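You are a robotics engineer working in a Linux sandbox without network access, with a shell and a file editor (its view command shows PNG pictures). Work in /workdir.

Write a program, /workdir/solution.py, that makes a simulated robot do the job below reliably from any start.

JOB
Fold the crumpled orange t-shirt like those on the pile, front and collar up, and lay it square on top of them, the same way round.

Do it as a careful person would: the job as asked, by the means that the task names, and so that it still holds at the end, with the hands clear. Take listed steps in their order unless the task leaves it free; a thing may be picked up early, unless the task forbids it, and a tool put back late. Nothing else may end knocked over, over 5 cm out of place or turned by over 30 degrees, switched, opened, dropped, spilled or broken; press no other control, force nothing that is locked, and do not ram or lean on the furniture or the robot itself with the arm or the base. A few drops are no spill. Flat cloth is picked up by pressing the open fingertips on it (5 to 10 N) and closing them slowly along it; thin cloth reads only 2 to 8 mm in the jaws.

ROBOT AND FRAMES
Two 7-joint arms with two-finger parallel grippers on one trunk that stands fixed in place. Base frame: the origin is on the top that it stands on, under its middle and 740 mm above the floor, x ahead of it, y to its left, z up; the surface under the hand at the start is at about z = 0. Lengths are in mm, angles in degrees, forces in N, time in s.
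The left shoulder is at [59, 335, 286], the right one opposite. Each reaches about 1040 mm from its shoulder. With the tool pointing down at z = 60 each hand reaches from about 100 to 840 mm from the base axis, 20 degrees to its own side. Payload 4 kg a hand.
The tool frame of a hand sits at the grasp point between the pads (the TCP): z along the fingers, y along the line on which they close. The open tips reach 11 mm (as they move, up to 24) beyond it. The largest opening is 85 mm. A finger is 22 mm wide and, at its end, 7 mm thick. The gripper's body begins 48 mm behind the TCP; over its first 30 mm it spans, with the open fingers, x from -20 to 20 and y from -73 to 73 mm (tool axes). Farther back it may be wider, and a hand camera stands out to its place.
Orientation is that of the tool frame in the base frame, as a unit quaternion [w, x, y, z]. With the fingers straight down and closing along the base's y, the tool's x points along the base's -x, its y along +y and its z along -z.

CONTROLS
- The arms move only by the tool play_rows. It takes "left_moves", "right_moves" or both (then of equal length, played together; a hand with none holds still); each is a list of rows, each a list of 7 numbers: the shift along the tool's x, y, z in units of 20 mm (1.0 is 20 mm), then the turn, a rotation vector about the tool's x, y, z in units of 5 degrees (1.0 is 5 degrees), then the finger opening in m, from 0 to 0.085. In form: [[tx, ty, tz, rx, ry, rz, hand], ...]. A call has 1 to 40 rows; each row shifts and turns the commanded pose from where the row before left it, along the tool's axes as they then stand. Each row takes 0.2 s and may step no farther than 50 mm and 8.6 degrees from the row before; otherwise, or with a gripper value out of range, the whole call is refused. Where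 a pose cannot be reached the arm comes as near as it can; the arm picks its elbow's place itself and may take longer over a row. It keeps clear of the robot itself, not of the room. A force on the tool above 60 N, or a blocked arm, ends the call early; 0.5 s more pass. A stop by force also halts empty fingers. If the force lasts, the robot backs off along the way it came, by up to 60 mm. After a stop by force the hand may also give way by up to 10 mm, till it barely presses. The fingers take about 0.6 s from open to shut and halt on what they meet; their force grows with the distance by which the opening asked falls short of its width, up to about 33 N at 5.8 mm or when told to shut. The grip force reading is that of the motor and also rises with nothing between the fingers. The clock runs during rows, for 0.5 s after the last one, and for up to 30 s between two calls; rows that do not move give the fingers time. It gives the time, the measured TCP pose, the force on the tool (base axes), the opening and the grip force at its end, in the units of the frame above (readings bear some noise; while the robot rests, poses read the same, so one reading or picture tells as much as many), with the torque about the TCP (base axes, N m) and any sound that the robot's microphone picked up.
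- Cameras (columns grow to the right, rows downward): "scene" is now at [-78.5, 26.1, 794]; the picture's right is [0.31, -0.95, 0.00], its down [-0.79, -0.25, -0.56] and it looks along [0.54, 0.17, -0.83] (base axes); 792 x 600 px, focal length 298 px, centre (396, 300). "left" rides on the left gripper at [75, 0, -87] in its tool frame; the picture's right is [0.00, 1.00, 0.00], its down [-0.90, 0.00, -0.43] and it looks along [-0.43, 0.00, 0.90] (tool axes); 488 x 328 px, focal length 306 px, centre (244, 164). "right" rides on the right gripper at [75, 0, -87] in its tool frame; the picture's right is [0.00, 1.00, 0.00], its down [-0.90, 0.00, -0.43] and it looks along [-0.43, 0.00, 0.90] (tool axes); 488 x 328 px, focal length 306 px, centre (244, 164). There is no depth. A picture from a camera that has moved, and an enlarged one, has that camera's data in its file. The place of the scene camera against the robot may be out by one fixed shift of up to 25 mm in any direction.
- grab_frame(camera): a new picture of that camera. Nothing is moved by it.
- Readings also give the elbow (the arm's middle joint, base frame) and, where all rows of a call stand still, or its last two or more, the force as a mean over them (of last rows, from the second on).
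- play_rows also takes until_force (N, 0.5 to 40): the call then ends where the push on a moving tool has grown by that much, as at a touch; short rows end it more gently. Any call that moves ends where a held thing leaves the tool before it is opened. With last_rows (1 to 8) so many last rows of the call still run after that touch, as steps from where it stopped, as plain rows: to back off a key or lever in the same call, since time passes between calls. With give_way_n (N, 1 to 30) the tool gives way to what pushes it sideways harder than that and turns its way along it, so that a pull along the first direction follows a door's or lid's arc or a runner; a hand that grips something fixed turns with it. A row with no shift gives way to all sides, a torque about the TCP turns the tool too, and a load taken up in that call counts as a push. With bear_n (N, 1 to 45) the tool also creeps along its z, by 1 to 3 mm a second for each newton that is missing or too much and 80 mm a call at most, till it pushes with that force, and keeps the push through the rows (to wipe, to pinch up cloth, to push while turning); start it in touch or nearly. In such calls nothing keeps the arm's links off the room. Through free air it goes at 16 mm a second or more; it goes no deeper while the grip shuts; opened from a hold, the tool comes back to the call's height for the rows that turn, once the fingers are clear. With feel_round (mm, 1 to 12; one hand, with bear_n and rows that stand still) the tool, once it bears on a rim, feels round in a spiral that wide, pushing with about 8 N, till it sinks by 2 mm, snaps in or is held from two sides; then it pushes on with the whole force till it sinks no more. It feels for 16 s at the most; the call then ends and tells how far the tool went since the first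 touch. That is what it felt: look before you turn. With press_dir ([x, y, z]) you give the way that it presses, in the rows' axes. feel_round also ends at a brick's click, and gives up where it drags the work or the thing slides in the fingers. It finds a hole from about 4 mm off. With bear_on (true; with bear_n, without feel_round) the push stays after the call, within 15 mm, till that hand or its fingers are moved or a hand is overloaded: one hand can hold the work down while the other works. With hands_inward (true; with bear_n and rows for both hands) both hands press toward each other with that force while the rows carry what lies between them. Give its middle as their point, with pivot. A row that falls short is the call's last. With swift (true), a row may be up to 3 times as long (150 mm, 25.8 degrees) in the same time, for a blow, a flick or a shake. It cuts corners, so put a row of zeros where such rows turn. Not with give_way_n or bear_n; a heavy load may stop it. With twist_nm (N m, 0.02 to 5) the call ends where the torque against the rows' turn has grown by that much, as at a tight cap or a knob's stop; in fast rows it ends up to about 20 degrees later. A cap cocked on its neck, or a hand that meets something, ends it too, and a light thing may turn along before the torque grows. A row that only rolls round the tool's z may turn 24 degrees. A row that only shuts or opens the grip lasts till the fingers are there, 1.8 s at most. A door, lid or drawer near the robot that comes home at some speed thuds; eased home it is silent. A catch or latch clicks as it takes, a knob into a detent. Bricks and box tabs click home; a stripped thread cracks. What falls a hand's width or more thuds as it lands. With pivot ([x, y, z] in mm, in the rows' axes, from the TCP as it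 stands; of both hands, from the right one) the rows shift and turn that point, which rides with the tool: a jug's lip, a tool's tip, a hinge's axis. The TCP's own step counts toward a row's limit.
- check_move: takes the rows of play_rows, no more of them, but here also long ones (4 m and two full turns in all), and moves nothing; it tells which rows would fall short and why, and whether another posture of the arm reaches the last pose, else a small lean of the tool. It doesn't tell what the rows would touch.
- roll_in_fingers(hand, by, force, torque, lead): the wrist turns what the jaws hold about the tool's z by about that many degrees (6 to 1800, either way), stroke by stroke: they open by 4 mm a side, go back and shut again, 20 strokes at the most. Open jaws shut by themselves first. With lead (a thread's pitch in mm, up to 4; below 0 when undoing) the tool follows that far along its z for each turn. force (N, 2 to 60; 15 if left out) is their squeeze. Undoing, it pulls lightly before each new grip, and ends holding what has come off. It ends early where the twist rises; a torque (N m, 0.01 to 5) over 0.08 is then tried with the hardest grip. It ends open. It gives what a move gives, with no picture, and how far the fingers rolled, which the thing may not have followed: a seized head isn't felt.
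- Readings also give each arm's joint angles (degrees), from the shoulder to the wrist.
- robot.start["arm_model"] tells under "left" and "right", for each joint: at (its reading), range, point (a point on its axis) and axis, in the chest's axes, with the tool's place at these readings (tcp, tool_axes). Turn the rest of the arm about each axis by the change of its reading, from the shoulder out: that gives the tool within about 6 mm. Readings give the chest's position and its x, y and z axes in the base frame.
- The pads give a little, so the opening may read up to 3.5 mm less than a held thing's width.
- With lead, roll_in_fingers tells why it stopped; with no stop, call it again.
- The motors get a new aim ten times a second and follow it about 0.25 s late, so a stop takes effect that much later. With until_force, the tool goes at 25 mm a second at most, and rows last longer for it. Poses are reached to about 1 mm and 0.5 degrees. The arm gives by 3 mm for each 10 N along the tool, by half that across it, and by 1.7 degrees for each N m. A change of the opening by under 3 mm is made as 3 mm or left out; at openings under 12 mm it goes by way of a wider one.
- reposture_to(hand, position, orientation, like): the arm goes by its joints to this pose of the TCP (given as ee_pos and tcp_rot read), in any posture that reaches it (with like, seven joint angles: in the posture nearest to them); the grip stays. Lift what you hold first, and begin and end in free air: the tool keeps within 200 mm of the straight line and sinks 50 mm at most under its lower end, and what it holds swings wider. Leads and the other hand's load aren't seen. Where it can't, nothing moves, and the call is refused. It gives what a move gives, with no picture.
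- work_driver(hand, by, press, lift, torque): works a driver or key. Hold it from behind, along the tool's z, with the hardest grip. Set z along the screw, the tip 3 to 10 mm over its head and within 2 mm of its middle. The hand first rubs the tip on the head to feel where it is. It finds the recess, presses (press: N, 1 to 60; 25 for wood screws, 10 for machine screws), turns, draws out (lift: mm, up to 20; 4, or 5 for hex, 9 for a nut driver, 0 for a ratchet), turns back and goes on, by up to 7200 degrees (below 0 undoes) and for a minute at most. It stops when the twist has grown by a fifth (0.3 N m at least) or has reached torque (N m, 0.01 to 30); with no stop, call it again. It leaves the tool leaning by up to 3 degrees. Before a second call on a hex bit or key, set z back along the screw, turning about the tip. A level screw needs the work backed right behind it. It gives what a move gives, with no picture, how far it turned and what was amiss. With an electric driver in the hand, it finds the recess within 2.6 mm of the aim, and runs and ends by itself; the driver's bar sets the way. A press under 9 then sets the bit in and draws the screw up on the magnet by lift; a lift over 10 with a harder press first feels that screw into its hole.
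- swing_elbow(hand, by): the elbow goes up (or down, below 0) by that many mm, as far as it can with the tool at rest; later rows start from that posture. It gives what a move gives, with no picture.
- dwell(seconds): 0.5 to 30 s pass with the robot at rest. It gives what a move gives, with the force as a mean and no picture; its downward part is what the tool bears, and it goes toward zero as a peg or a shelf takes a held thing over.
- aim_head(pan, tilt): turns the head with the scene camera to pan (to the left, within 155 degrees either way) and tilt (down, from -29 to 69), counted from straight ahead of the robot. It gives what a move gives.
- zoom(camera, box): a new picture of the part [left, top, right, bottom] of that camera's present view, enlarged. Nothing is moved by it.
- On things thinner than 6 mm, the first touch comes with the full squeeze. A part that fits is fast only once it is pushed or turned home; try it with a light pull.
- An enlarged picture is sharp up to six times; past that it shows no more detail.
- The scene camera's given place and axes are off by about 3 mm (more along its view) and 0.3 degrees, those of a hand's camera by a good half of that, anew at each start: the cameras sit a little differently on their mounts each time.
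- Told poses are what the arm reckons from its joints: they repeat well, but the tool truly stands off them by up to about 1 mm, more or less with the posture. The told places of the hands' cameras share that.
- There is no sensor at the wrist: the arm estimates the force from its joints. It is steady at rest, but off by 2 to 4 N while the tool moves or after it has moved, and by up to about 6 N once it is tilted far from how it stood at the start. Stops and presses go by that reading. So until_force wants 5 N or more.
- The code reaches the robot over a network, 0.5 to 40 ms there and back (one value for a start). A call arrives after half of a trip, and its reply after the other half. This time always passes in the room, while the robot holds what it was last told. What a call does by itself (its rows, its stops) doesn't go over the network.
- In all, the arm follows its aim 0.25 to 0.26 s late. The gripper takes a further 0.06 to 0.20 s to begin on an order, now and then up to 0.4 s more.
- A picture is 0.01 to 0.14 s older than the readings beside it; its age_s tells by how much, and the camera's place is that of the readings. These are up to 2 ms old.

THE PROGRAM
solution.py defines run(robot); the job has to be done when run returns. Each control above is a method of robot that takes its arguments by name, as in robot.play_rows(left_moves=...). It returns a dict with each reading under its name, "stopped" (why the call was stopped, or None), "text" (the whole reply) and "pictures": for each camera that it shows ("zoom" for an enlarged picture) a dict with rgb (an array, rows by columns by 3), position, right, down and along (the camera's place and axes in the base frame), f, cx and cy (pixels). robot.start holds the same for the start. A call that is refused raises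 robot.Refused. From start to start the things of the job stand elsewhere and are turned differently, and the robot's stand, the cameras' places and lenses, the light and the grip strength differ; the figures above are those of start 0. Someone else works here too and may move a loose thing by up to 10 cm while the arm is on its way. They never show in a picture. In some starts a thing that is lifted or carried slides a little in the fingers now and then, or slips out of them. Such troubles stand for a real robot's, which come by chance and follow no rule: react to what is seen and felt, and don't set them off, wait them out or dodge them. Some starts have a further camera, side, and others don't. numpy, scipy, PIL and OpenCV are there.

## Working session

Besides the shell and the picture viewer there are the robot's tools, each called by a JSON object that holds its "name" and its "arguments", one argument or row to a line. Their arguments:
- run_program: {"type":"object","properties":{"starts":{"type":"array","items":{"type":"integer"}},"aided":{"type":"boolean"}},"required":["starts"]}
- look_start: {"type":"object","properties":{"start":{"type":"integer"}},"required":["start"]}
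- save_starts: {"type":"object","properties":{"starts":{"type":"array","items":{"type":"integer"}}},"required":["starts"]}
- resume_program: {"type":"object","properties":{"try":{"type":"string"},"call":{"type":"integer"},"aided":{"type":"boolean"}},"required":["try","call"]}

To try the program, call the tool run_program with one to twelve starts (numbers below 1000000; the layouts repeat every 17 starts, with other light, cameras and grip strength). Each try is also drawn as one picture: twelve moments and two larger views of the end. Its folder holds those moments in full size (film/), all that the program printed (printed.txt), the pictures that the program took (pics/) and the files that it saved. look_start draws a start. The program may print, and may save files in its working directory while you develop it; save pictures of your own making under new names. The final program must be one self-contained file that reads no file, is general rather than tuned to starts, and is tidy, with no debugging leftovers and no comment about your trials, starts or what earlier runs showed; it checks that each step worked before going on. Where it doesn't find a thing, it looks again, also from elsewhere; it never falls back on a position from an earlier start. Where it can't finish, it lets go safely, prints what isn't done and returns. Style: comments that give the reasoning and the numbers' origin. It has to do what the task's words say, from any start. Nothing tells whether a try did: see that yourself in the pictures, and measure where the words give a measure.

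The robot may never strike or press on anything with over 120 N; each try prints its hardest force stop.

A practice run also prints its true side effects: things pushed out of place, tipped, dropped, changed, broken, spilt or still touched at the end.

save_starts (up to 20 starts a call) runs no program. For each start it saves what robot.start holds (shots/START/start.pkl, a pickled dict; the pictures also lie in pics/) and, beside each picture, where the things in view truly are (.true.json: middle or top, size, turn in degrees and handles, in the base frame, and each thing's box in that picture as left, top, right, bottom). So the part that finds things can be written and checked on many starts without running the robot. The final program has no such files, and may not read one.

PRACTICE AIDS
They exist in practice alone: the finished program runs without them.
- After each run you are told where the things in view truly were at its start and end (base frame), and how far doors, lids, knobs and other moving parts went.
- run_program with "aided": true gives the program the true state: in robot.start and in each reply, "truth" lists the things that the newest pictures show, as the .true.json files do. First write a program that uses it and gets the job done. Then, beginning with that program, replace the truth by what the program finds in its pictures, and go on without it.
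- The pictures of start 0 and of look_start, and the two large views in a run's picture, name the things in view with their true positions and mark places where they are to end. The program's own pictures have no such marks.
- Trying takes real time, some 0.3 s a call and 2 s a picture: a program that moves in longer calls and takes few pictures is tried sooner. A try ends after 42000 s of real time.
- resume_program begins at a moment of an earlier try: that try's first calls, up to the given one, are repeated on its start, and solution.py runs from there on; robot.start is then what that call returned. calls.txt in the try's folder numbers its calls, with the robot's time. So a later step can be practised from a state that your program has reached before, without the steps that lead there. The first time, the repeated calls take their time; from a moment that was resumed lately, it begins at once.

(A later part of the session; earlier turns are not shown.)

```bash
cd /workdir/dev; cat src/h_hands.py
```

```text
# ------------------------------------------------------------------ skills

def astride(grip, opening):
    """The pose in which a grip's inner finger stands in its place while the hand is open so far."""
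    inward, lean = inward_of(grip)
    slope = np.sin(np.radians(lean))
    corner = 9 * abs(np.sin(np.radians(tipping(grip))))     # a tipped finger stands on its corner
    # The outer finger, 7 mm thick, is aimed 1.5 mm into the table; the arm's give makes 5 N of that.
    return changed(grip, -inward * opening / 2, corner + max(grip[2], (opening + 7) * slope - 1.5) - opening / 2 * slope, opening)


def spanned(poses, span):
    """Poses of both hands, moved apart or together to this distance."""
    line = poses['left'][..., :2] - poses['right'][..., :2]
    shift = line * (span / length(line) - 1)[..., None] / 2
    return {h: poses[h] + np.concatenate([sign * shift, 0 * poses[h][..., 2:]], -1) for h, sign in pair(1)}


def bridge(start, end, bulge):
    """A way from some poses to others for hands that hold the shirt: up first, and never farther apart."""
    share = np.array([0, .15, .3, .5, .7, .85, 1])

    def between(a, b):
        return np.linspace(a, b, 21)[np.rint(20 * share).astype(int)]

    ways = {h: between(start[h], end[h]) for h in start}
    middle = np.mean([way[:, :2] for way in ways.values()], 0)
    middle += unit(bearing(middle)) * bulge * np.sin(np.pi * share)[:, None]
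    half = 0
    if len(ways) == 2:
        spans = [length(poses['left'][:2] - poses['right'][:2]) for poses in (start, end)]
        half = unit(90 + between(slant(start), slant(end))) * between(*spans)[:, None] / 2
    for hand, way in ways.items():
        way[:, :2] = middle + half * dict(pair(1))[hand]
        way[:, 2] = np.interp(share, (0, .5), (max(start[hand][2], CLEAR), end[hand][2]))
        way[:, 3] = heading(hand, way) + between(*[wrap(p[hand][3] - heading(hand, p[hand])) for p in (start, end)])
        way[:, 6] = 0
    return {h: list(way) for h, way in ways.items()}


class Hands:
    """Looking, pinching, leading the cloth and letting it go."""

    def __init__(self, robot):
        self.robot, self.arms, self.room, self.holding = robot, Arms(robot), None, []

    def view(self, hand):
        return View(self.robot.grab_frame(camera=hand)['pictures'][hand], hand, self.arms.pose)

    def sweep(self):
        """Views of the whole table, from poses near the robot and high above what stands there."""
        arms, views = self.arms, []
        arms.move({h: [changed(p, around(h, heading(h, p), 330) - p[:2], z=330)] for h, p in arms.pose.items()})
        for hand in HANDS:
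            arms.straighten(hand, lookout(hand, np.clip(heading(hand, arms.pose[hand]), -25, 25), 370, 440, 25))
        for place in [(a, 420, 510, 35) for a in (-50, 0, 45)] + [(a, 290, 450, 4) for a in (45, 0, -60)]:
            # The walls are not known yet, so the hands keep their lean: it holds the wrists back over the robot.
            arms.play(paced({h: np.array(arms.swing(h, lookout(h, *place))) for h in HANDS}, 46))
            views += [self.view(h) for h in HANDS]
        return views

    def effort(self, hand, poses):
        """The price of going to poses: about 0.05 a row."""
        now = self.arms.pose[hand]
        roll = wrap(poses[:, 3] - heading(hand, poses)) - wrap(now[3] - heading(hand, now))
        return length(poses[:, :3] - now[:3]) / 900 + abs(roll) / 160

    def look_at(self, points):
        """Bring one camera over the points and the other to where it sees the rest; the hands in that order."""
        options = {}
        for hand in HANDS:
            poses = vantages(hand, points[:, :2].mean(0))
            balls, strain = strain_of(hand, poses, self.room.walls)
            poses, balls, strain = (part[strain < LIMIT / 2] for part in (poses, balls, strain))
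            eye, rays, shown = sights(hand, poses, points)
            # Near and steep is best: then the unknown height of the cloth matters least.
            blur = (length(rays) / 500 + 4 * (length(rays[..., :2]) / rays[..., 2]) ** 2).mean(1)
            options[hand] = poses, balls, eye, rays, shown, strain + self.effort(hand, poses), blur
        scores = {h: cost + blur + 30 * (~shown).mean(1) for h, (*_, shown, cost, blur) in options.items()}
        first = min(HANDS, key=lambda h: scores[h].min() if len(scores[h]) else np.inf)
        second = OTHER[first]
        goal, goal_balls, goal_eye, goal_rays, seen = (part[scores[first].argmin()] for part in options[first][:5])
        poses, balls, eye, rays, shown, cost, blur = options[second]
        shown = shown & ~blocked(eye, rays, *covering(first, goal))
        seen = seen & ~blocked(goal_eye, goal_rays, *covering(second, poses))
        score = cost + blur / 8 + 2 * crowding(balls, goal_balls) + (20 * ~seen + 20 * ~(seen | shown) + ~shown).mean(1)
        self.arms.travel({first: goal, second: poses[score.argmin()]})
        return first, second

    def find_shirt(self, points, height):
        """Look at the shirt where it is expected; if it isn't all there, look where it goes on, or everywhere."""
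        views = []
        for _ in range(3):
            for rank, hand in enumerate(self.look_at(at(points, height))):
                views.insert(rank, self.view(hand))
                shirt = Shirt(views, self.room, height)
                if shirt.found and shirt.whole:
                    self.room.note(views[:1])
                    return shirt
            if not shirt.found:
                shirt = Shirt(self.sweep(), self.room, height)
                if not shirt.found:
                    raise Trouble('the orange shirt is nowhere in view')
            middle = shirt.outline.mean(0)
            points = middle + 1.25 * (shirt.outline[::20] - middle)
        return shirt

    def park(self, hand, others):
        """A pose for an idle hand, out of the way of the other one and of the cloth that hangs from that."""
        angle, radius, z = grid(range(-105, 106, 15), (270, 350, 430), (250, 350, 450)).T
        now = self.arms.pose[hand]
        poses = np.c_[around(hand, angle, radius), z, angle + np.clip(wrap(now[3] - heading(hand, now)), -90, 90),
                      unit(angle) * (z[:, None] - 250) / 8, np.full(len(z), OPEN)]
        balls, strain = strain_of(hand, poses, self.room.walls)
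        near = crowding(balls[:, None], posture(OTHER[hand], others)[0] * 1.) + excess(length(poses[:, None, :2] - others[:, :2]), 350, 120)
        return poses[np.argmin(strain + near.max(1) + self.effort(hand, poses))]

    def easiest(self, strokes, limit=2 * LIMIT):
        """The number of the stroke that strains the arms least, and that stroke with its tilts; None if none will do."""
        ratings = [rate(self.room, stroke) for stroke in strokes]
        choice = int(np.argmin([strain for strain, _ in ratings]))
        return (choice, ratings[choice][1]) if ratings[choice][0] < limit else None

    def approach(self, stroke, goals):
        """Bring hands to where a stroke begins, and an idle one out of its way."""
        for hand, poses in stroke.items():
            if OTHER[hand] not in stroke:
                along = np.concatenate([np.linspace(a, b, 5) for a, b in zip([goals[hand], *poses], poses)])
                goals[OTHER[hand]] = self.park(OTHER[hand], along)
        self.arms.travel(goals)

    def feel(self, hand):
        """Lower a hand till it touches; the height of its fingertips there."""
        now = self.arms.pose[hand]
        if not self.arms.play({hand: [changed(now, z=z) for z in np.arange(now[2] - 5, -12, -5)]}, until_force=6):
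            raise Trouble('a hand met nothing on its way down')
        return self.arms.pose[hand][2]

    def height_at(self, point):
        """The height of what stands at a point, by touch."""
        found = self.easiest([{h: pose(point, 40, camera, opening=20)[None]} for h in HANDS for camera in range(0, 180, 30)])
        if not found:
            raise Trouble('no hand reaches the pile')
        (hand, (probe,)), = found[1].items()
        self.approach(found[1], {hand: changed(probe, z=CLEAR)})
        height = self.feel(hand) - 9 * np.sin(np.radians(length(probe[4:6])))
        self.arms.move({hand: [changed(self.arms.pose[hand], z=height + CLEAR)]})
        return height

    def aim(self, hand, grip, shirt):
        """Check from close by that the shirt lies as it was seen, and set the grip on its edge anew."""
        view, (inward, lean) = self.view(hand), inward_of(grip)
        spots = grip[:2] + 1.8 * DISC
        depth = np.where(look_up(shirt.to_print, spots) > 30, look_up(shirt.depth, spots), 0)
        if all(np.mean(shown & (abs(depth) > 22) & ((cloth > .5) != (depth > 0))) > .05
               for cloth, shown in (view.sample(view.orange, at(spots, height)) for height in (8, 25, 45))):
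            raise Trouble('the shirt is not where it was seen')
        edge = grip[:2] - inward * (grip[6] - SPARE)
        spots = edge + turned(grid(range(-16, 17), (-7, 0, 7)), bearing(inward))
        cloth, shown = (part.reshape(-1, 3) for part in view.sample(view.orange, at(spots, 1 + lean)))
        first = np.argmax((cloth > .5).any(1))
        return changed(grip, inward * (first - 16)) if first and shown.all() else grip

    def pinch(self, shirt, stroke, heap):
        """Take hold at a stroke's grips: on edges of the cloth, or on a heap of unknown height."""
        grips = {h: poses[0] for h, poses in stroke.items()}
        self.approach(stroke, {h: over(grip) for h, grip in grips.items()})
        if heap:
            for hand in grips:
                self.feel(hand)
            rows = {h: [changed(self.arms.pose[h], opening=o) for o in np.linspace(grip[6], AJAR, 7)] for h, grip in grips.items()}
        else:
            grips = {h: self.aim(h, grip, shirt) for h, grip in grips.items()}
            rows = {h: [changed(astride(grip, o), opening=max(o, AJAR)) for o in np.linspace(grip[6], 0, 7)] for h, grip in grips.items()}
            self.arms.play({h: [changed(r[0], z=r[0][2] + up) for up in (62, 26, 7, 0)] for h, r in rows.items()})
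        self.holding = list(grips)
        if all(inward_of(grip)[1] < 6 for grip in grips.values()):
            self.arms.play(rows, bear_n=7)
        else:                                      # pressing on the folded shirt would keep the outer finger off the table
            self.arms.play({h: r[1:] for h, r in rows.items()})
        # The order to shut goes by itself: a row that only shuts lasts till the fingers are there.
        self.arms.play({h: [changed(self.arms.pose[h], opening=0)] for h in grips})
        self.check_hold()

    def check_hold(self):
        if not all(self.arms.holds(h) for h in self.holding):
            raise Trouble('a hand holds no cloth')

    def carry(self, goals):
        """Bring the cloth to poses of the hands that hold it."""
        start, plans = {h: self.arms.pose[h] for h in goals}, []
        for bulge in (0, 70, -70, 140):
            plans.append(self.arms.plan(bridge(start, goals, bulge), 42))
            if plans[-1][1] < LIMIT / 2:
                break
        tracks, strain = min(plans, key=lambda plan: plan[1])
        if strain > 2 * LIMIT:
            raise Trouble('no free way for the shirt')
        self.arms.play(tracks)
        self.check_hold()

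    def span(self):
        return length(self.arms.pose['left'][:2] - self.arms.pose['right'][:2])

    def stretch(self, span):
        """Draw the hands apart to this span, or till the cloth between them is taut; the span to go on with."""
        if span - self.span() < 8:
            return span
        goals = spanned(self.arms.pose, span)
        count = int((span - self.span()) / 9) + 1
        taut = self.arms.play({h: np.linspace(self.arms.pose[h], goals[h], count + 1)[1:] for h in HANDS}, until_force=5)
        self.check_hold()
        return self.span() - 8 * taut

    def release(self, directions, opening, wipe):
        """Open with the trailing finger standing still, wipe on so far, and rise.

        Wiping smooths the tuft out and leaves nothing on the fingers, but it draws a loose flap along.
        """
        now, far = self.arms.pose, opening / 2 + wipe
        rows = [(opening / 4, 0), *[(d, 0) for d in np.linspace(opening / 2, far, 4)], (far, 35), (far, 70)]
        self.arms.play({h: [changed(now[h], d * along, now[h][2] + up, np.clip(2 * d, 16, opening)) for d, up in rows]
                        for h, along in directions.items()})
        self.holding = []

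    def lead(self, stroke, step, hang=None, span=None, opening=16, wipe=27):
        """Lead the cloth along a stroke in rows of `step` mm, and let it go.

        It is carried to the pose numbered `hang`, and there stretched to `span` at the most.
        """
        rest = {h: poses[hang or 1:] for h, poses in stroke.items()}
        if hang:
            if hang > 1:
                self.arms.move({h: list(poses[1:hang]) for h, poses in stroke.items()}, step)
            if span:
                rest = spanned(rest, min(span, self.span()))
            self.carry({h: poses[0] for h, poses in rest.items()})
            if span:
                rest = spanned(rest, self.stretch(span))
            rest = {h: poses[1:] for h, poses in rest.items()}
        self.arms.move({h: list(poses) for h, poses in rest.items()}, step)
        self.check_hold()
        self.release({h: unit(bearing(poses[-1] - poses[-2])) for h, poses in stroke.items()}, opening, wipe)

    def let_go(self):
        """After trouble: set down what is still held, open, and lift the hands clear."""
        arms = self.arms
        held = [h for h in self.holding if arms.holds(h)]
        self.holding = []
        steps = [lambda: arms.move({h: [changed(arms.pose[h], z=min(arms.pose[h][2], CLEAR))] for h in held})] if held else []
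        steps += [lambda: arms.play({h: [changed(p, opening=max(p[6], THIN))] for h, p in arms.pose.items()}),
                  lambda: arms.move({h: [changed(p, z=max(p[2], 1.5 * CLEAR))] for h, p in arms.pose.items()})]
        for step in steps:
            try:
                step()
            except Trouble as trouble:
                print('while letting go:', trouble)

    def push(self, pile, shift):
        """Slide the pile by the sides of the open fingers, set against its lowest shirt."""
        along, options = unit(bearing(shift)), []
        # The fingers are 22 mm wide.  They lean back a little and reach down as far as they may, so that both meet
        # the lowest shirt and neither meets the one above it.
        contact = -along * (abs(along) @ pile.size / 2 + 12)
        spots = to_world(pile.frame, np.array([contact - 22 * along, contact + shift]))
        ahead = pile.frame[2] + bearing(shift)
        for hand, flip, lean, sideways in ((h, f, l, s) for h in HANDS for f in (0, 180) for l in (9, 20, 32) for s in range(-28, 29, 7)):
            z = max(9, 3 + np.sin(np.radians([lean, abs(sideways)])) @ (11, THIN / 2 + 7))
            poses = np.array([pose(spot, z, ahead + flip, turned((lean, sideways), ahead), THIN) for spot in spots])
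            strain = strain_of(hand, np.linspace(*poses, 5), self.room.walls)[1].max()
            options.append((strain + (lean - 9) / 6 + abs(sideways) / 7, hand, poses))
        strain, hand, poses = min(options, key=lambda option: option[0])
        if strain > 2 * LIMIT:
            raise Trouble('the pile cannot be pushed from there')
        self.approach({hand: poses}, {hand: changed(poses[0], z=poses[0, 2] + CLEAR)})
        back = changed(poses[1], -22 * unit(ahead))
        for goal, step in ((poses[0], 30), (poses[1], 12), (back, 20), (changed(back, z=CLEAR), 45)):
            now = self.arms.pose[hand]
            self.arms.play({hand: paced({hand: np.array([now, [*goal[:3], *now[3:]]])}, step)[hand][1:]})
```

```bash
cd /workdir/dev; cat src/a_geom.py src/b_arm.py
```

```text
"""Fold a crumpled t-shirt with two arms and lay it square on its pile.

Lengths are in mm and angles in degrees, in the robot's base frame.
"""
from contextlib import suppress

import cv2
import numpy as np
from scipy import ndimage
from scipy.spatial.transform import Rotation

HANDS = ('left', 'right')
OTHER = {'left': 'right', 'right': 'left'}


class Trouble(Exception):
    """A step did not work; the caller lets go, looks again and starts over."""


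# ---------------------------------------------------------------- geometry
# A frame is (x, y, turn) on the table.  A pose is seven numbers: the point
# between the fingertips (3), the bearing in which the hand camera stands out,
# the tilt of the fingers from straight down (a vector, 2) and the opening.

def unit(angle):
    return np.stack([np.cos(np.radians(angle)), np.sin(np.radians(angle))], -1)


def bearing(v):
    return np.degrees(np.arctan2(v[..., 1], v[..., 0]))


def wrap(angle, period=360):
    return (angle + period / 2) % period - period / 2


def length(v):
    return np.sqrt(dot(v, v))


def dot(a, b):
    return np.einsum('...i,...i->...', a, b)


def at(xy, z):
    xy = np.asarray(xy, float)
    return np.concatenate([xy, np.broadcast_to(z, xy.shape[:-1])[..., None]], -1)


def turned(v, angle):
    v, (c, s) = np.asarray(v, float), np.moveaxis(unit(angle), -1, 0)
    return np.stack([c * v[..., 0] - s * v[..., 1], s * v[..., 0] + c * v[..., 1]], -1)


def to_world(frame, xy):
    return frame[..., :2] + turned(xy, frame[..., 2])


def to_local(frame, xy):
    return turned(xy - frame[..., :2], -frame[..., 2])


def pose(xy, z, camera, tilt=(0, 0), opening=0):
    return np.array([*xy, z, camera, *tilt, opening], float)


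def placed(frame, local):
    """Poses given in a frame, as poses in the base frame."""
    xy = to_world(frame, local[..., :2])
    out = np.array(np.broadcast_to(local, xy.shape[:-1] + (7,)))
    out[..., :2], out[..., 4:6] = xy, turned(local[..., 4:6], frame[..., 2])
    out[..., 3] += frame[..., 2]
    return out


def changed(old, shift=(0, 0), z=None, opening=None):
    new = old.copy()
    new[:2] += shift
    new[2] = old[2] if z is None else z
    new[6] = old[6] if opening is None else opening
    return new


def grid(*axes):
    return np.stack(np.meshgrid(*axes, indexing='ij'), -1).reshape(-1, len(axes)).astype(float)


def border(corners, step):
    """Points along a closed polygon, at most `step` apart."""
    corners = np.asarray(corners, float)
    return np.concatenate([np.linspace(a, b, int(length(b - a) // step) + 1, endpoint=False)
                           for a, b in zip(corners, np.roll(corners, -1, 0))])


def box(half_x, y0, y1):
    return np.array([(-half_x, y0), (half_x, y0), (half_x, y1), (-half_x, y1)], float)


# --------------------------------------------------------------- arm model
# Shoulders and link lengths are those of the robot's arm model.  Each arm is
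# kept in an upright plane, elbow up, and is wrapped in balls for clearance.
SHOULDER = {'left': np.array([60., 330, 286]), 'right': np.array([60., -330, 286])}
UPPER_ARM, FOREARM, WRIST_TO_TCP = 421, 314, 310
CAMERA_AT = np.array([75., 0, -87])
BALLS = np.array([50, 50, 50, 48, 48, 48, 46, 45, 40, 26, 26, 28, 28, 18, 18], float)
STRAY = np.array([7, 14, 20, 14, 7] + [0] * 10)    # the elbow does not quite keep to that plane
ELBOW, WRIST, FINGERS = 2, 5, 13       # the numbers of their balls
POSTS = ((60, 330, 50, 330), (60, -330, 50, 330), (0, 0, 42, 200), (-40, 0, 40, 900))  # x, y, radius, top
SHELF_HEIGHT, SHELF_DEPTH = 775, 195   # room left for what hangs on a wall above the work
LIMIT = 9                      # each term of the strain reaches this at its hard limit


def tip_length(opening):
    """The fingertips swing forward as they close: 11 mm past the TCP open, 24 mm shut."""
    return np.interp(opening, [20, 40, 60, 85], [24, 22.8, 19, 11])


def tool_axes(poses):
    tilt = np.radians(poses[..., 4:6])
    size = length(tilt)
    z = at(tilt * np.sinc(size / np.pi)[..., None], -np.cos(size))
    level = at(unit(poses[..., 3]), 0)
    x = level - (dot(level, z) / (1 + np.cos(size)))[..., None] * (z - [0, 0, 1])
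    return x, np.cross(z, x), z


def tool_frame(poses):
    """TCP and rotation matrix of poses."""
    x, y, z = tool_axes(poses)
    return poses[..., :3] - tip_length(poses[..., 6:]) * z, np.stack([x, y, z], -1)


def heading(hand, point):
    return bearing(point[..., :2] - SHOULDER[hand][:2])


def around(hand, angle, radius):
    return SHOULDER[hand][:2] + unit(angle) * np.asarray(radius)[..., None]


def excess(value, easy, hard):
    """0 up to the easy value, LIMIT at the hard one, and steep beyond that."""
    share = np.maximum((value - easy) / (hard - easy), 0)
    return LIMIT * (share ** 2 + 10 * np.maximum(share - 1, 0))


def posture(hand, poses):
    """Balls round the arm, strain on its joints, and the direction of its forearm with its three bends."""
    x, y, z = tool_axes(poses)
    tcp = poses[..., :3] - tip_length(poses[..., 6:]) * z
    wrist = tcp - WRIST_TO_TCP * z
    line = wrist - SHOULDER[hand]
    reach, radius = length(line), length(line[..., :2]) + 1e-6
    cosine = (UPPER_ARM ** 2 + reach ** 2 - FOREARM ** 2) / (2 * UPPER_ARM * reach)
    rise = np.arctan2(line[..., 2], radius) + np.arccos(np.clip(cosine, -1, 1))
    upper = at(line[..., :2] * (np.cos(rise) / radius)[..., None], np.sin(rise))
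    elbow = SHOULDER[hand] + UPPER_ARM * upper
    fore = (wrist - elbow) / length(wrist - elbow)[..., None]
    bends = np.degrees([np.pi / 2 - rise, np.arccos(np.clip(dot(upper, fore), -1, 1)),
                        np.arccos(np.clip(dot(fore, z), -1, 1))])
    roll = np.degrees(np.arctan2(dot(fore, y), dot(fore, x)))
    # The joint ranges allow a reach of 243 to 735, a wrist bend of 117 and a
    # roll of 175.  A straight wrist, or one above the shoulder, is singular, and
    # an upper arm that leans back does not follow when the hand swings round.
    strain = (excess(reach, 700, 730) + excess(reach, 292, 258) + excess(radius, 140, 70) + excess(bends[0], 10, -15)
              + excess(bends[2], 102, 115) + excess(bends[2], 25, 0) + excess(abs(roll), 150, 175)
              + excess(z[..., 2] - fore[..., 2], -.1, .3))
    knuckle, finger = (18 + poses[..., 6:] / 3) * y, (8 + poses[..., 6:] / 2) * y
    balls = np.stack([elbow - 280 * upper, elbow - 140 * upper, elbow, elbow + 105 * fore, elbow + 210 * fore, wrist,
                      tcp - 225 * z, tcp - 150 * z, tcp - 95 * z, tcp - 50 * z + knuckle, tcp - 50 * z - knuckle,
                      tcp - 100 * z + 72 * x + 22 * y, tcp - 100 * z + 72 * x - 22 * y, tcp + finger, tcp - finger], -2)
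    return balls, strain, (fore, bends)


def joint_angles(hand, goal):
    """The seven joints' angles at a pose, with the arm in its upright plane."""
    balls, _, (fore, (shoulder, elbow, wrist)) = posture(hand, goal)
    x, y, z = tool_axes(goal)
    turn, sign = heading(hand, balls[WRIST]), -1 if hand == 'left' else 1
    normal = at(unit(turn + 90), 0)
    twist, roll = np.degrees(np.arctan2([z @ normal, fore @ y], [z @ np.cross(normal, fore), fore @ x]))
    return np.array([sign * turn, shoulder, 0, elbow, -sign * twist, wrist, sign * roll])


def strain_of(hand, poses, walls):
    """Balls and strain of poses, counting the walls, the table and the robot's own posts."""
    balls, strain, _ = posture(hand, poses)
    height = balls[..., 2]
    gap = height - BALLS + 15                       # the table is the best known of them
    gap[..., FINGERS:] = np.inf                     # and the fingers are meant to touch it
    for normal, offset in walls:
        to_wall = offset - balls[..., :2] @ normal - BALLS - STRAY
        to_shelf = np.maximum(to_wall - SHELF_DEPTH, SHELF_HEIGHT - height - BALLS) + 20
        gap = np.minimum(gap, np.minimum(to_wall, to_shelf))
    for x, y, radius, top in POSTS:
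        first = WRIST + 1 if y == SHOULDER[hand][1] else 0
        to_post = length(at(balls[..., :2] - (x, y), np.maximum(height - top, 0))) - BALLS - radius
        gap[..., first:] = np.minimum(gap, to_post)[..., first:]
    return balls, strain + excess(gap.min(-1), 50, 5)


def crowding(balls, others):
    """Strain from the nearness of the two arms."""
    balls, others, radii = (part.astype(np.float32) for part in (balls, others, BALLS + STRAY))
    square = (dot(balls, balls)[..., :, None] + dot(others, others)[..., None, :]
              - 2 * balls @ np.swapaxes(others, -1, -2))
    gap = np.sqrt(np.maximum(square, 0)) - (radii[:, None] + radii)
    return excess(gap.reshape(*gap.shape[:-2], -1).min(-1), 45, 5)


def with_tilts(poses, tilts):
    out = np.array(np.broadcast_to(poses[..., None, :], poses.shape[:-1] + (tilts.shape[-2], 7)))
    out[..., 4:6] += tilts
    return out


def eased(hand, poses, walls, keep, over=None):
    """Each pose with the `keep` extra tilts that suit the arm best; their balls and their strain.

    Fingers that are to pinch come down from the poses `over` these.  They may tip
    only about the line on which they close, so that both still meet the table.
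    """
    if over is not None:
        amounts = np.array([0, 7, -7, 14, -14, 22, -22])
        tilts, price = amounts[:, None] * unit(poses[..., 3:4]), (amounts / 14) ** 2
    else:
        amounts = np.array([(0, 0), (15, 0), (30, 0), (45, 0), (58, 0), (-15, 0), (-30, 0),
                            (0, 18), (0, -18), (30, 25), (30, -25)])
        tilts, price = turned(amounts, heading(hand, poses)[..., None]), (length(amounts) / 40) ** 2
    options = with_tilts(poses, tilts)
    balls, strain = strain_of(hand, options, walls)
    if over is not None:
        strain = np.maximum(strain, strain_of(hand, with_tilts(over, tilts), walls)[1])
    best = (*np.indices(strain.shape[:-1] + (keep,))[:-1], np.argsort(strain + price)[..., :keep])
    return options[best], balls[best], (strain + price)[best]


TILTS = np.array(sorted((t for t in grid(*[np.arange(-64, 65, 8)] * 2) if length(t) < 66), key=length))
TILT_CHANGE = (length(TILTS[:, None] - TILTS) / 16) ** 2


def relieved(tracks, walls, still, exact):
    """Tilt the hands along their tracks so that the arms reach and keep clear.

    The tilts are chosen for a whole track at once (dynamic programming), one arm
    after the other.  Returns the tracks and the worst strain left on them.
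    """
    tracks, moving = dict(tracks), [h for h in HANDS if h not in still]
    options = {h: with_tilts(tracks[h], TILTS) for h in moving}
    fits = {h: strain_of(h, options[h], walls) for h in moving}
    for turn, hand in enumerate(moving + moving[:-1]):
        balls, strain = fits[hand]
        if turn or len(moving) == 1:
            strain = strain + crowding(balls, posture(OTHER[hand], tracks[OTHER[hand]])[0][:, None])
        cost = strain + (length(TILTS) / 40) ** 2
        cost[0, 1:] = 1e9
        cost[-1, 1:] += 1e9 * exact
        total, came = cost[0], []
        for row in cost[1:]:
            through = total + TILT_CHANGE
            came.append(through.argmin(1))
            total = through.min(1) + row
        choice = [total.argmin()]
        for back in came[::-1]:
            choice.insert(0, back[choice[0]])
        tilt = TILTS[choice]
        tilt[1:-1] = (tilt[:-2] + 2 * tilt[1:-1] + tilt[2:]) / 4
        tracks[hand] = options[hand][:, 0].copy()
        tracks[hand][:, 4:6] += tilt
    fits = {h: strain_of(h, tracks[h], walls) for h in HANDS}
    strain = np.maximum(np.max([fits[h][1] for h in moving], 0), crowding(fits['left'][0], fits['right'][0]))
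    return tracks, strain[1:].max() - max(strain[0] - LIMIT / 2, 0)   # a way out of a tight spot is allowed


def paced(tracks, step, turn=8.):
    """Resample both tracks so that no row shifts by more than `step` or turns by more than `turn`."""
    effort = 1e-6
    for track in tracks.values():
        tcp, axes = tool_frame(track)
        angle = np.degrees(Rotation.from_matrix(np.swapaxes(axes[:-1], 1, 2) @ axes[1:]).magnitude())
        effort = np.maximum(effort, np.maximum(length(np.diff(tcp, axis=0)) / step, angle / turn))
    clock = np.r_[0, np.cumsum(effort)]
    times = np.linspace(0, clock[-1], int(clock[-1]) + 2)
    return {h: np.stack([np.interp(times, clock, column) for column in track.T], 1) for h, track in tracks.items()}
```

```bash
cd /workdir/dev; cat src/f_plan.py
```

```text
# ----------------------------------------------------------------- strokes
# The shirt's right half, lying flat: x from its middle, y from its hem.  These
# are the measures of the small t-shirt, taken from pictures of it laid out.
HEM, ARMPIT, SLEEVE, SEAM, NECK, NAPE = 160, (161, 252), (205, 360), (130, 392), (50, 428), (0, 413)

# A stroke gives each hand that takes part a list of poses in some frame, as a
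# rule a grip and then the way along which the cloth is led.
SPARE = 11         # the outer finger comes down this far outside the cloth's edge
THIN, THICK = 39, 60   # openings for a bare edge and for one with more layers a little way behind it
OVERHANG = 20      # the collar is laid this far past the hem, to make up for the length that the bend takes
AJAR = 13          # down to this opening the fingers close slowly; by then the cloth has risen between them


def grip(edge, inward, opening=THIN, lean=2):
    """The pose of a pinch on an edge: its inner finger stays, its outer one sweeps the edge in.

    On a stack the fingers lean, so that the outer one is on the table while the
    inner one is on top of the cloth.
    """
    along = unit(inward)
    return pose(np.asarray(edge) + along * (opening - SPARE), max(2.5, .45 * lean), inward + 90, along * lean, opening)


def inward_of(grips):
    """A grip's direction into the cloth and its lean; it always leans that way a little."""
    along = unit(grips[..., 3] - 90)
    lean = dot(grips[..., 4:6], along)
    return along * np.sign(lean)[..., None], abs(lean)


def tipping(grip):
    """A grip's tilt about the line on which the fingers close."""
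    return dot(grip[4:6], unit(grip[3]))


def over(grips):
    """Where the open hand waits above a grip."""
    poses = grips.copy()
    poses[..., :3] += at(-inward_of(grips)[0] * grips[..., 6:] / 2, CLEAR)
    return poses


def way(points, inward=90, tilt=(0, 0)):
    return [pose(p[:2], p[2], inward + 90, tilt) for p in points]


def arc(start, end, height, inward, count):
    """Half an ellipse from one point over to another."""
    angles = np.linspace(0, np.pi, count + 1)[1:, None]
    start, end = np.asarray(start, float), np.asarray(end, float)
    return way(start + (end - start) * (1 - np.cos(angles)) / 2 + np.sin(angles) * [0, 0, height], inward)


def pair(side):
    """Each hand with the sign of its x, given that of the left one."""
    return ('left', side), ('right', -side)


def drag(hand):
    """Hang the shirt from one point and draw it down along -y: its lowest point trails."""
    return {hand: way([(0, 440, 496), (0, 220, 255), (0, 0, 12)])}


def spread(side, span):
    """Hang it from two tips and draw it down along -y, so that it falls open behind the hands."""
    return {h: way([(s * span / 2, 400, 400), (s * span / 2, 200, 200), (s * span / 2, 0, 11)], 90 + 90 * s)
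            for h, s in pair(side)}


def take_hem(side, half=HEM, edges=(0, 0)):
    """Grips on the hem's corners; `edges` tells where its edge lies at either hand."""
    return {h: [grip((s * (half - 10), y), 90)] for (h, s), y in zip(pair(side), edges)}


def lay_by_hem(side):
    """The collar touches first; the hands travel the shirt's length, or a pleat would be left across it."""
    return {h: way([(s * (HEM - 12), y, z) for y, z in ((447, 426), (242, 216), (47, 24), (22, 9))]) for h, s in pair(side)}


def take_side(side, sleeve_hand, sleeve=(SLEEVE[0], SLEEVE[1] - 14), hem=(HEM, 14)):
    return {h: [grip((side * x, y), 90 + 90 * side)] for h, (x, y) in ((sleeve_hand, sleeve), (OTHER[sleeve_hand], hem))}


def fold_side(grips, side, half_width, count=2):
    """Fold one side in by its sleeve and its hem corner; the bend takes up 8 mm of cloth.

    The sleeve is let go higher up, since the other one may lie there already.
    """
    stroke = {}
    for hand, (first,) in grips.items():
        end = side * (2 * half_width + 8) - first[0]
        stroke[hand] = [first, *arc(first[:3], (end, first[1], 24 if first[1] > ARMPIT[1] else 11), .45 * abs(end - first[0]), 90 + 90 * side, count)]
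    return stroke


def tow(side, half_span, distance):
    """Draw the strip nearer by its hem."""
    grips = {h: grip((s * half_span, 0), 90, lean=4) for h, s in pair(side)}
    return {h: [g, *way([(g[0], g[1] - distance, 9)])] for h, g in grips.items()}


def fold_in_half(side, spots):
    """Take the strip by its shoulders, flaps and all, and bring them over to the hem.

    The hands rise and sink at less than 45 degrees, so that they never pull at the half that stays.
    """
    stroke = {}
    for hand, s in pair(side):
        x = spots[s][0] + 2 * s                    # a little wider keeps the collar edge taut
        stroke[hand] = [grip(spots[s], -90, THICK, 5), *way([(x, 200, 165), (x, THICK - SPARE - OVERHANG, 26)], -90)]
    return stroke


def take_packet(side, half_span, size):
    """Take the folded shirt (frame at its middle, y to the collar) by its collar end and let it hang."""
    return {h: [grip((s * half_span, size / 2), -90, THICK, 9),
                *way([(s * half_span, size / 2 - 60, 76), (s * half_span, size / 2 - 150, size + 20)], -90)]
            for h, s in pair(side)}


def lay_packet(side, half_span, size, top):
    """Set its fold down, then swing its collar end down round it: nothing slides on what lies below."""
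    hang = size - (THICK - SPARE)
    steps = ((0, hang + 60), (0, hang + 12), (25, hang - 3), (.5 * hang, .79 * hang), (.87 * hang, .42 * hang), (hang + 10, 24))
    return {h: way([(s * half_span, y - size / 2 - 12, top + z) for y, z in steps], -90, (0, -15)) for h, s in pair(side)}


def put(frame, stroke):
    """A stroke in a frame, or in each of many frames."""
    return {h: placed(np.asarray(frame)[..., None, :], np.array(poses)) for h, poses in stroke.items()}


def slant(poses):
    """How far the line from the right hand to the left one is turned from lying square across the robot."""
    return wrap(bearing(np.subtract(poses['left'], poses['right'])) - 90)


def joined(first, second):
    """One stroke after another.  Two hands turn with the line between them, so that the cloth is not wrung."""
    stroke = {}
    for hand in first:
        old = np.array(first[hand])
        new = np.array(np.broadcast_to(second[hand], old.shape[:-2] + second[hand].shape[-2:]))
        if len(first) == 2:
            turn = slant(second) - slant(first)[..., -1:]
        else:
            turn = heading(hand, new) - heading(hand, old)[..., -1:]
        new[..., 3] = old[..., -1:, 3] + turn
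        stroke[hand] = np.concatenate([old, new], -2)
    return stroke


def moved(frames, x, y, turn=0):
    return np.concatenate([to_world(frames, np.array([x, y], float)), frames[..., 2:] + turn], -1)


def sideways(frames, end):
    """The shirt's own frame after it was spread by one side, with its hem toward this end of the x axis."""
    return moved(frames, end * 180, HEM - 28, end * 90)


def rate(room, stroke, keep=7):
    """Strain of a stroke with the best tilts and each camera on its better side; and the stroke so done.

    For many frames at once, only the strains are given.
    """
    fits = {}
    for hand, poses in stroke.items():
        both = np.stack([poses, poses + [0, 0, 0, 180, 0, 0, 0]], -3)
        grips = int(poses[..., 0, 6].max() > 0)
        # Rather than roll the wrist near its stop, a hand twists the tuft that it holds.
        roll = both[..., 3] - heading(hand, both)
        roll += wrap(roll[..., :1]) - roll[..., :1]
        twist = np.clip(np.clip(roll, -135, 135) - roll, -50, 50) * (np.arange(roll.shape[-1]) >= grips)
        both[..., 3] += twist
        if len(stroke) == 2:
            # A camera that stands out toward a near hand needs both hands to lean apart.
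            across = (stroke[OTHER[hand]] - poses)[..., None, :, :2]
            facing = (dot(unit(both[..., 3]), across) > .7 * length(across)) & (length(across) < 220)
            both[..., 4:6] += 10 * facing[..., None] * unit(both[..., 3])
        first = both[..., :grips, :]
        parts = [eased(hand, first, room.walls, keep, over(first)), eased(hand, both[..., grips:, :], room.walls, keep)]
        options, balls, strain = (np.concatenate(p, axis) for p, axis in zip(zip(*parts), (-3, -4, -2)))
        middle = np.concatenate([over(first), both[..., grips:, :]], -2)[..., :2]       # the open gripper is 146 mm wide
        near = excess(look_up(room.to_things, middle), 95, 62) + excess(look_up(room.to_edge, both[..., :2]), 45, 10)
        extra = excess(abs(roll + twist), 160, 185) + (twist / 45) ** 2 + near * (both[..., 2] < 40)
        options[..., grips:, :, :] = both[..., grips:, None, :]      # along the way, the tilts are chosen when it is played
        fits[hand] = options, balls, strain + extra[..., None]
    hands = [h for h in HANDS if h in stroke]
    # The axes are: frames, first camera's side, second one's, poses, first tilt, second tilt.
    total = fits[hands[0]][2][..., :, None, :, :, None]
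    if len(hands) == 2:
        total = total + fits['right'][2][..., None, :, :, None, :] + crowding(
            fits['left'][1][..., :, None, :, :, None, :, :], fits['right'][1][..., None, :, :, None, :, :, :])
    each = total.min((-1, -2))
    whole = (each.max(-1) + each.mean(-1)) / 2
    if whole.ndim > 2:
        return whole.min((-1, -2)), None
    sides = np.unravel_index(whole.argmin(), whole.shape)
    tilts = np.array([np.unravel_index(t.argmin(), t.shape) for t in total[sides]]).T
    stroke = {h: fits[h][0][side, np.arange(len(tilt)), tilt] for h, side, tilt in zip(hands, sides, tilts)}
    for poses in stroke.values():
        # A tipped finger works with the low third of its 22 mm, so the hand is set off till that is on the spot.
        poses[:, :2] += np.clip(tipping(poses[0]), -8, 8) * unit(poses[:, 3])
    return whole.min(), stroke


def least(room, *strokes, keep=1):
    return np.min([rate(room, stroke, keep)[0] for stroke in strokes], 0)


def patch(half_widths):
    """Points that cover a shape given as (y, half width) pairs."""
    rows, widths = np.array(half_widths, float).T
    rows_at = np.unique(np.r_[rows, np.arange(rows[0], rows[-1], 60)])
    return np.array([(share * np.interp(y, rows, widths), y) for y in rows_at for share in np.linspace(-1, 1, 7)])


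def best_frame(room, cloth, costs):
    """The frame on the table in which the cloth has room and the strokes strain the arms least."""
    def ranked(frames, keep):
        total = room.cramp(to_world(frames[:, None], cloth))
        for cost, count in zip([None, *costs], np.geomspace(keep, keep / 10, len(costs) + 1)):
            total = total + (cost(frames) if cost else 0)
            order = np.argsort(total)[:int(count)]
            frames, total = frames[order], total[order]
        return frames, total

    spots = grid(np.arange(0, 900, 35), np.arange(-800, 800, 35))
    spots = spots[(look_up(room.to_edge, spots) > 0)
                  & (np.max([length(spots - SHOULDER[h][:2]) for h in HANDS], 0) < 1000)]
    frames = np.array([(*spot, turn) for spot in spots for turn in range(0, 360, 10)], float)
    frames, total = ranked(frames[room.cramp(to_world(frames[:, None], cloth)) < 2 * LIMIT], 4000)
    if not len(frames):
        raise Trouble('there is no room on the table')
    frames, total = ranked((frames[:4, None] + grid((-14, 0, 14), (-14, 0, 14), (-4, 0, 4))).reshape(-1, 3), 1000)
    return frames[0], total[0]


DRAGGED = patch(((-25, 40), (250, 125), (480, 100)))
SPREAD = patch(((-30, 240), (200, 230), (365, 170)))
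FLAT = patch(((0, HEM), (250, HEM + 10), (360, SLEEVE[0]), (NECK[1], 60)))
STRIP = patch(((0, 92), (NECK[1], 92)))
PACKET = patch(((-45, 120), (230, 120)))
TOWS = (0, 70, 140, 210)


class Layout:
    """Where on the table each step is done."""

    def __init__(self, room, pile):
        self.room, self.pile = room, pile
        _, self.shift, self.side = min(((*self.pile_place(pile, side), side) for side in (-1, 1)), key=lambda found: found[0])
        # Folding in half turns the collar end round, so the hands' sides swap between the two frames.
        self.flat = best_frame(room, FLAT, [
            lambda f: least(room, put(f, lay_by_hem(-self.side))),
            lambda f: self.side_fold(f, 1),
            lambda f: self.side_fold(f, -1),
            self.last_steps])[0]
        self.drags = {h: best_frame(room, DRAGGED, [
            lambda f: least(room, put(f, drag(h))),
            lambda f: least(room, put(f, {h: [grip((0, -20), 90)], OTHER[h]: [grip((0, 470), -90)]})),
            lambda f: least(room, put(f, {OTHER[h]: [grip((0, 280), -90)]}))])[0] for h in HANDS}
        self.spread, _, self.spread_side = min(((*best_frame(room, SPREAD, [
            lambda f: least(room, put(f, spread(side, 440))),
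            lambda f: least(room, put(moved(f, 0, 340, 180), take_hem(-side))),
            lambda f: least(room, *[put(sideways(f, end), take_hem(s)) for end in (1, -1) for s in (1, -1)]),
            *[lambda f, h=h, s=s: least(room, put(f, {h: [grip((s * 90, 330), -90 - s * 35)],
                                                      OTHER[h]: [grip((-s * 220, 0), 90 - s * 55)]}))
              for h, s in pair(side)]]), side) for side in (-1, 1)), key=lambda found: found[1])
        self.planned_cramp = self.cramp()

    def cramp(self):
        places = (self.flat, FLAT), (self.spread, SPREAD), *[(frame, DRAGGED) for frame in self.drags.values()]
        return sum(self.room.cramp(to_world(frame, shape)) for frame, shape in places)

    def outdated(self):
        """Whether something has come to stand in the way since."""
        return self.cramp() > self.planned_cramp + LIMIT

    def onto_pile(self, side, frame):
        return put(frame, lay_packet(side, self.pile.body[0] / 2 - 22, self.pile.body[1], self.pile.top))

    def pile_place(self, pile, side):
        """The least strain of laying the shirt on the pile, and how far the pile must slide along its axes for that."""
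        shifts = np.array([(0, 0)] + [unit(a) * d for a in (0, 90, 180, 270) for d in range(40, 321, 40)])
        frames = np.array([moved(pile.frame, *shift) for shift in shifts])
        cost = 6 * (length(shifts) > 0) + length(shifts) / 80 + least(self.room, self.onto_pile(side, frames), keep=4)
        cost += excess(look_up(self.room.to_edge, to_world(frames[:, None], pile.local())).min(-1), 20, -5)
        return cost.min(), shifts[cost.argmin()]

    def side_fold(self, frames, side):
        return least(self.room, *[put(frames, fold_side(take_side(side, h), side, self.pile.body[0] / 2)) for h in HANDS])

    def finishing(self, frames, distance):
        """Strain of the last steps if the strip is first towed this far."""
        half, size = self.pile.body[0] / 2, self.pile.body[1]
        towed = moved(frames, 0, -distance)
        carry = joined(put(moved(towed, 0, size / 2 - OVERHANG, 180), take_packet(self.side, half - 22, size)),
                       self.onto_pile(self.side, moved(self.pile.frame, *self.shift)))
        carry = {h: poses[..., [0, 2, 3, -1], :] for h, poses in carry.items()}
        cost = least(self.room, put(towed, fold_in_half(-self.side, {s: (s * (half - 26), 420) for s in (1, -1)})), keep=4) + least(self.room, carry, keep=4)
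        if distance:
            cost = cost + 2 + least(self.room, put(frames, tow(-self.side, half - 20, distance)), keep=4)
        return cost + self.room.cramp(to_world(towed[..., None, :], STRIP))

    def last_steps(self, frames):
        return np.min([self.finishing(frames, distance) for distance in TOWS], 0)

    def handy(self, frame):
        """Whether a flat shirt can be folded where it lies about as well as in the planned place."""
        frames = np.array([frame, self.flat])
        here, planned = self.side_fold(frames, 1) + self.side_fold(frames, -1) + self.last_steps(frames)
        return here < planned + LIMIT / 2
```

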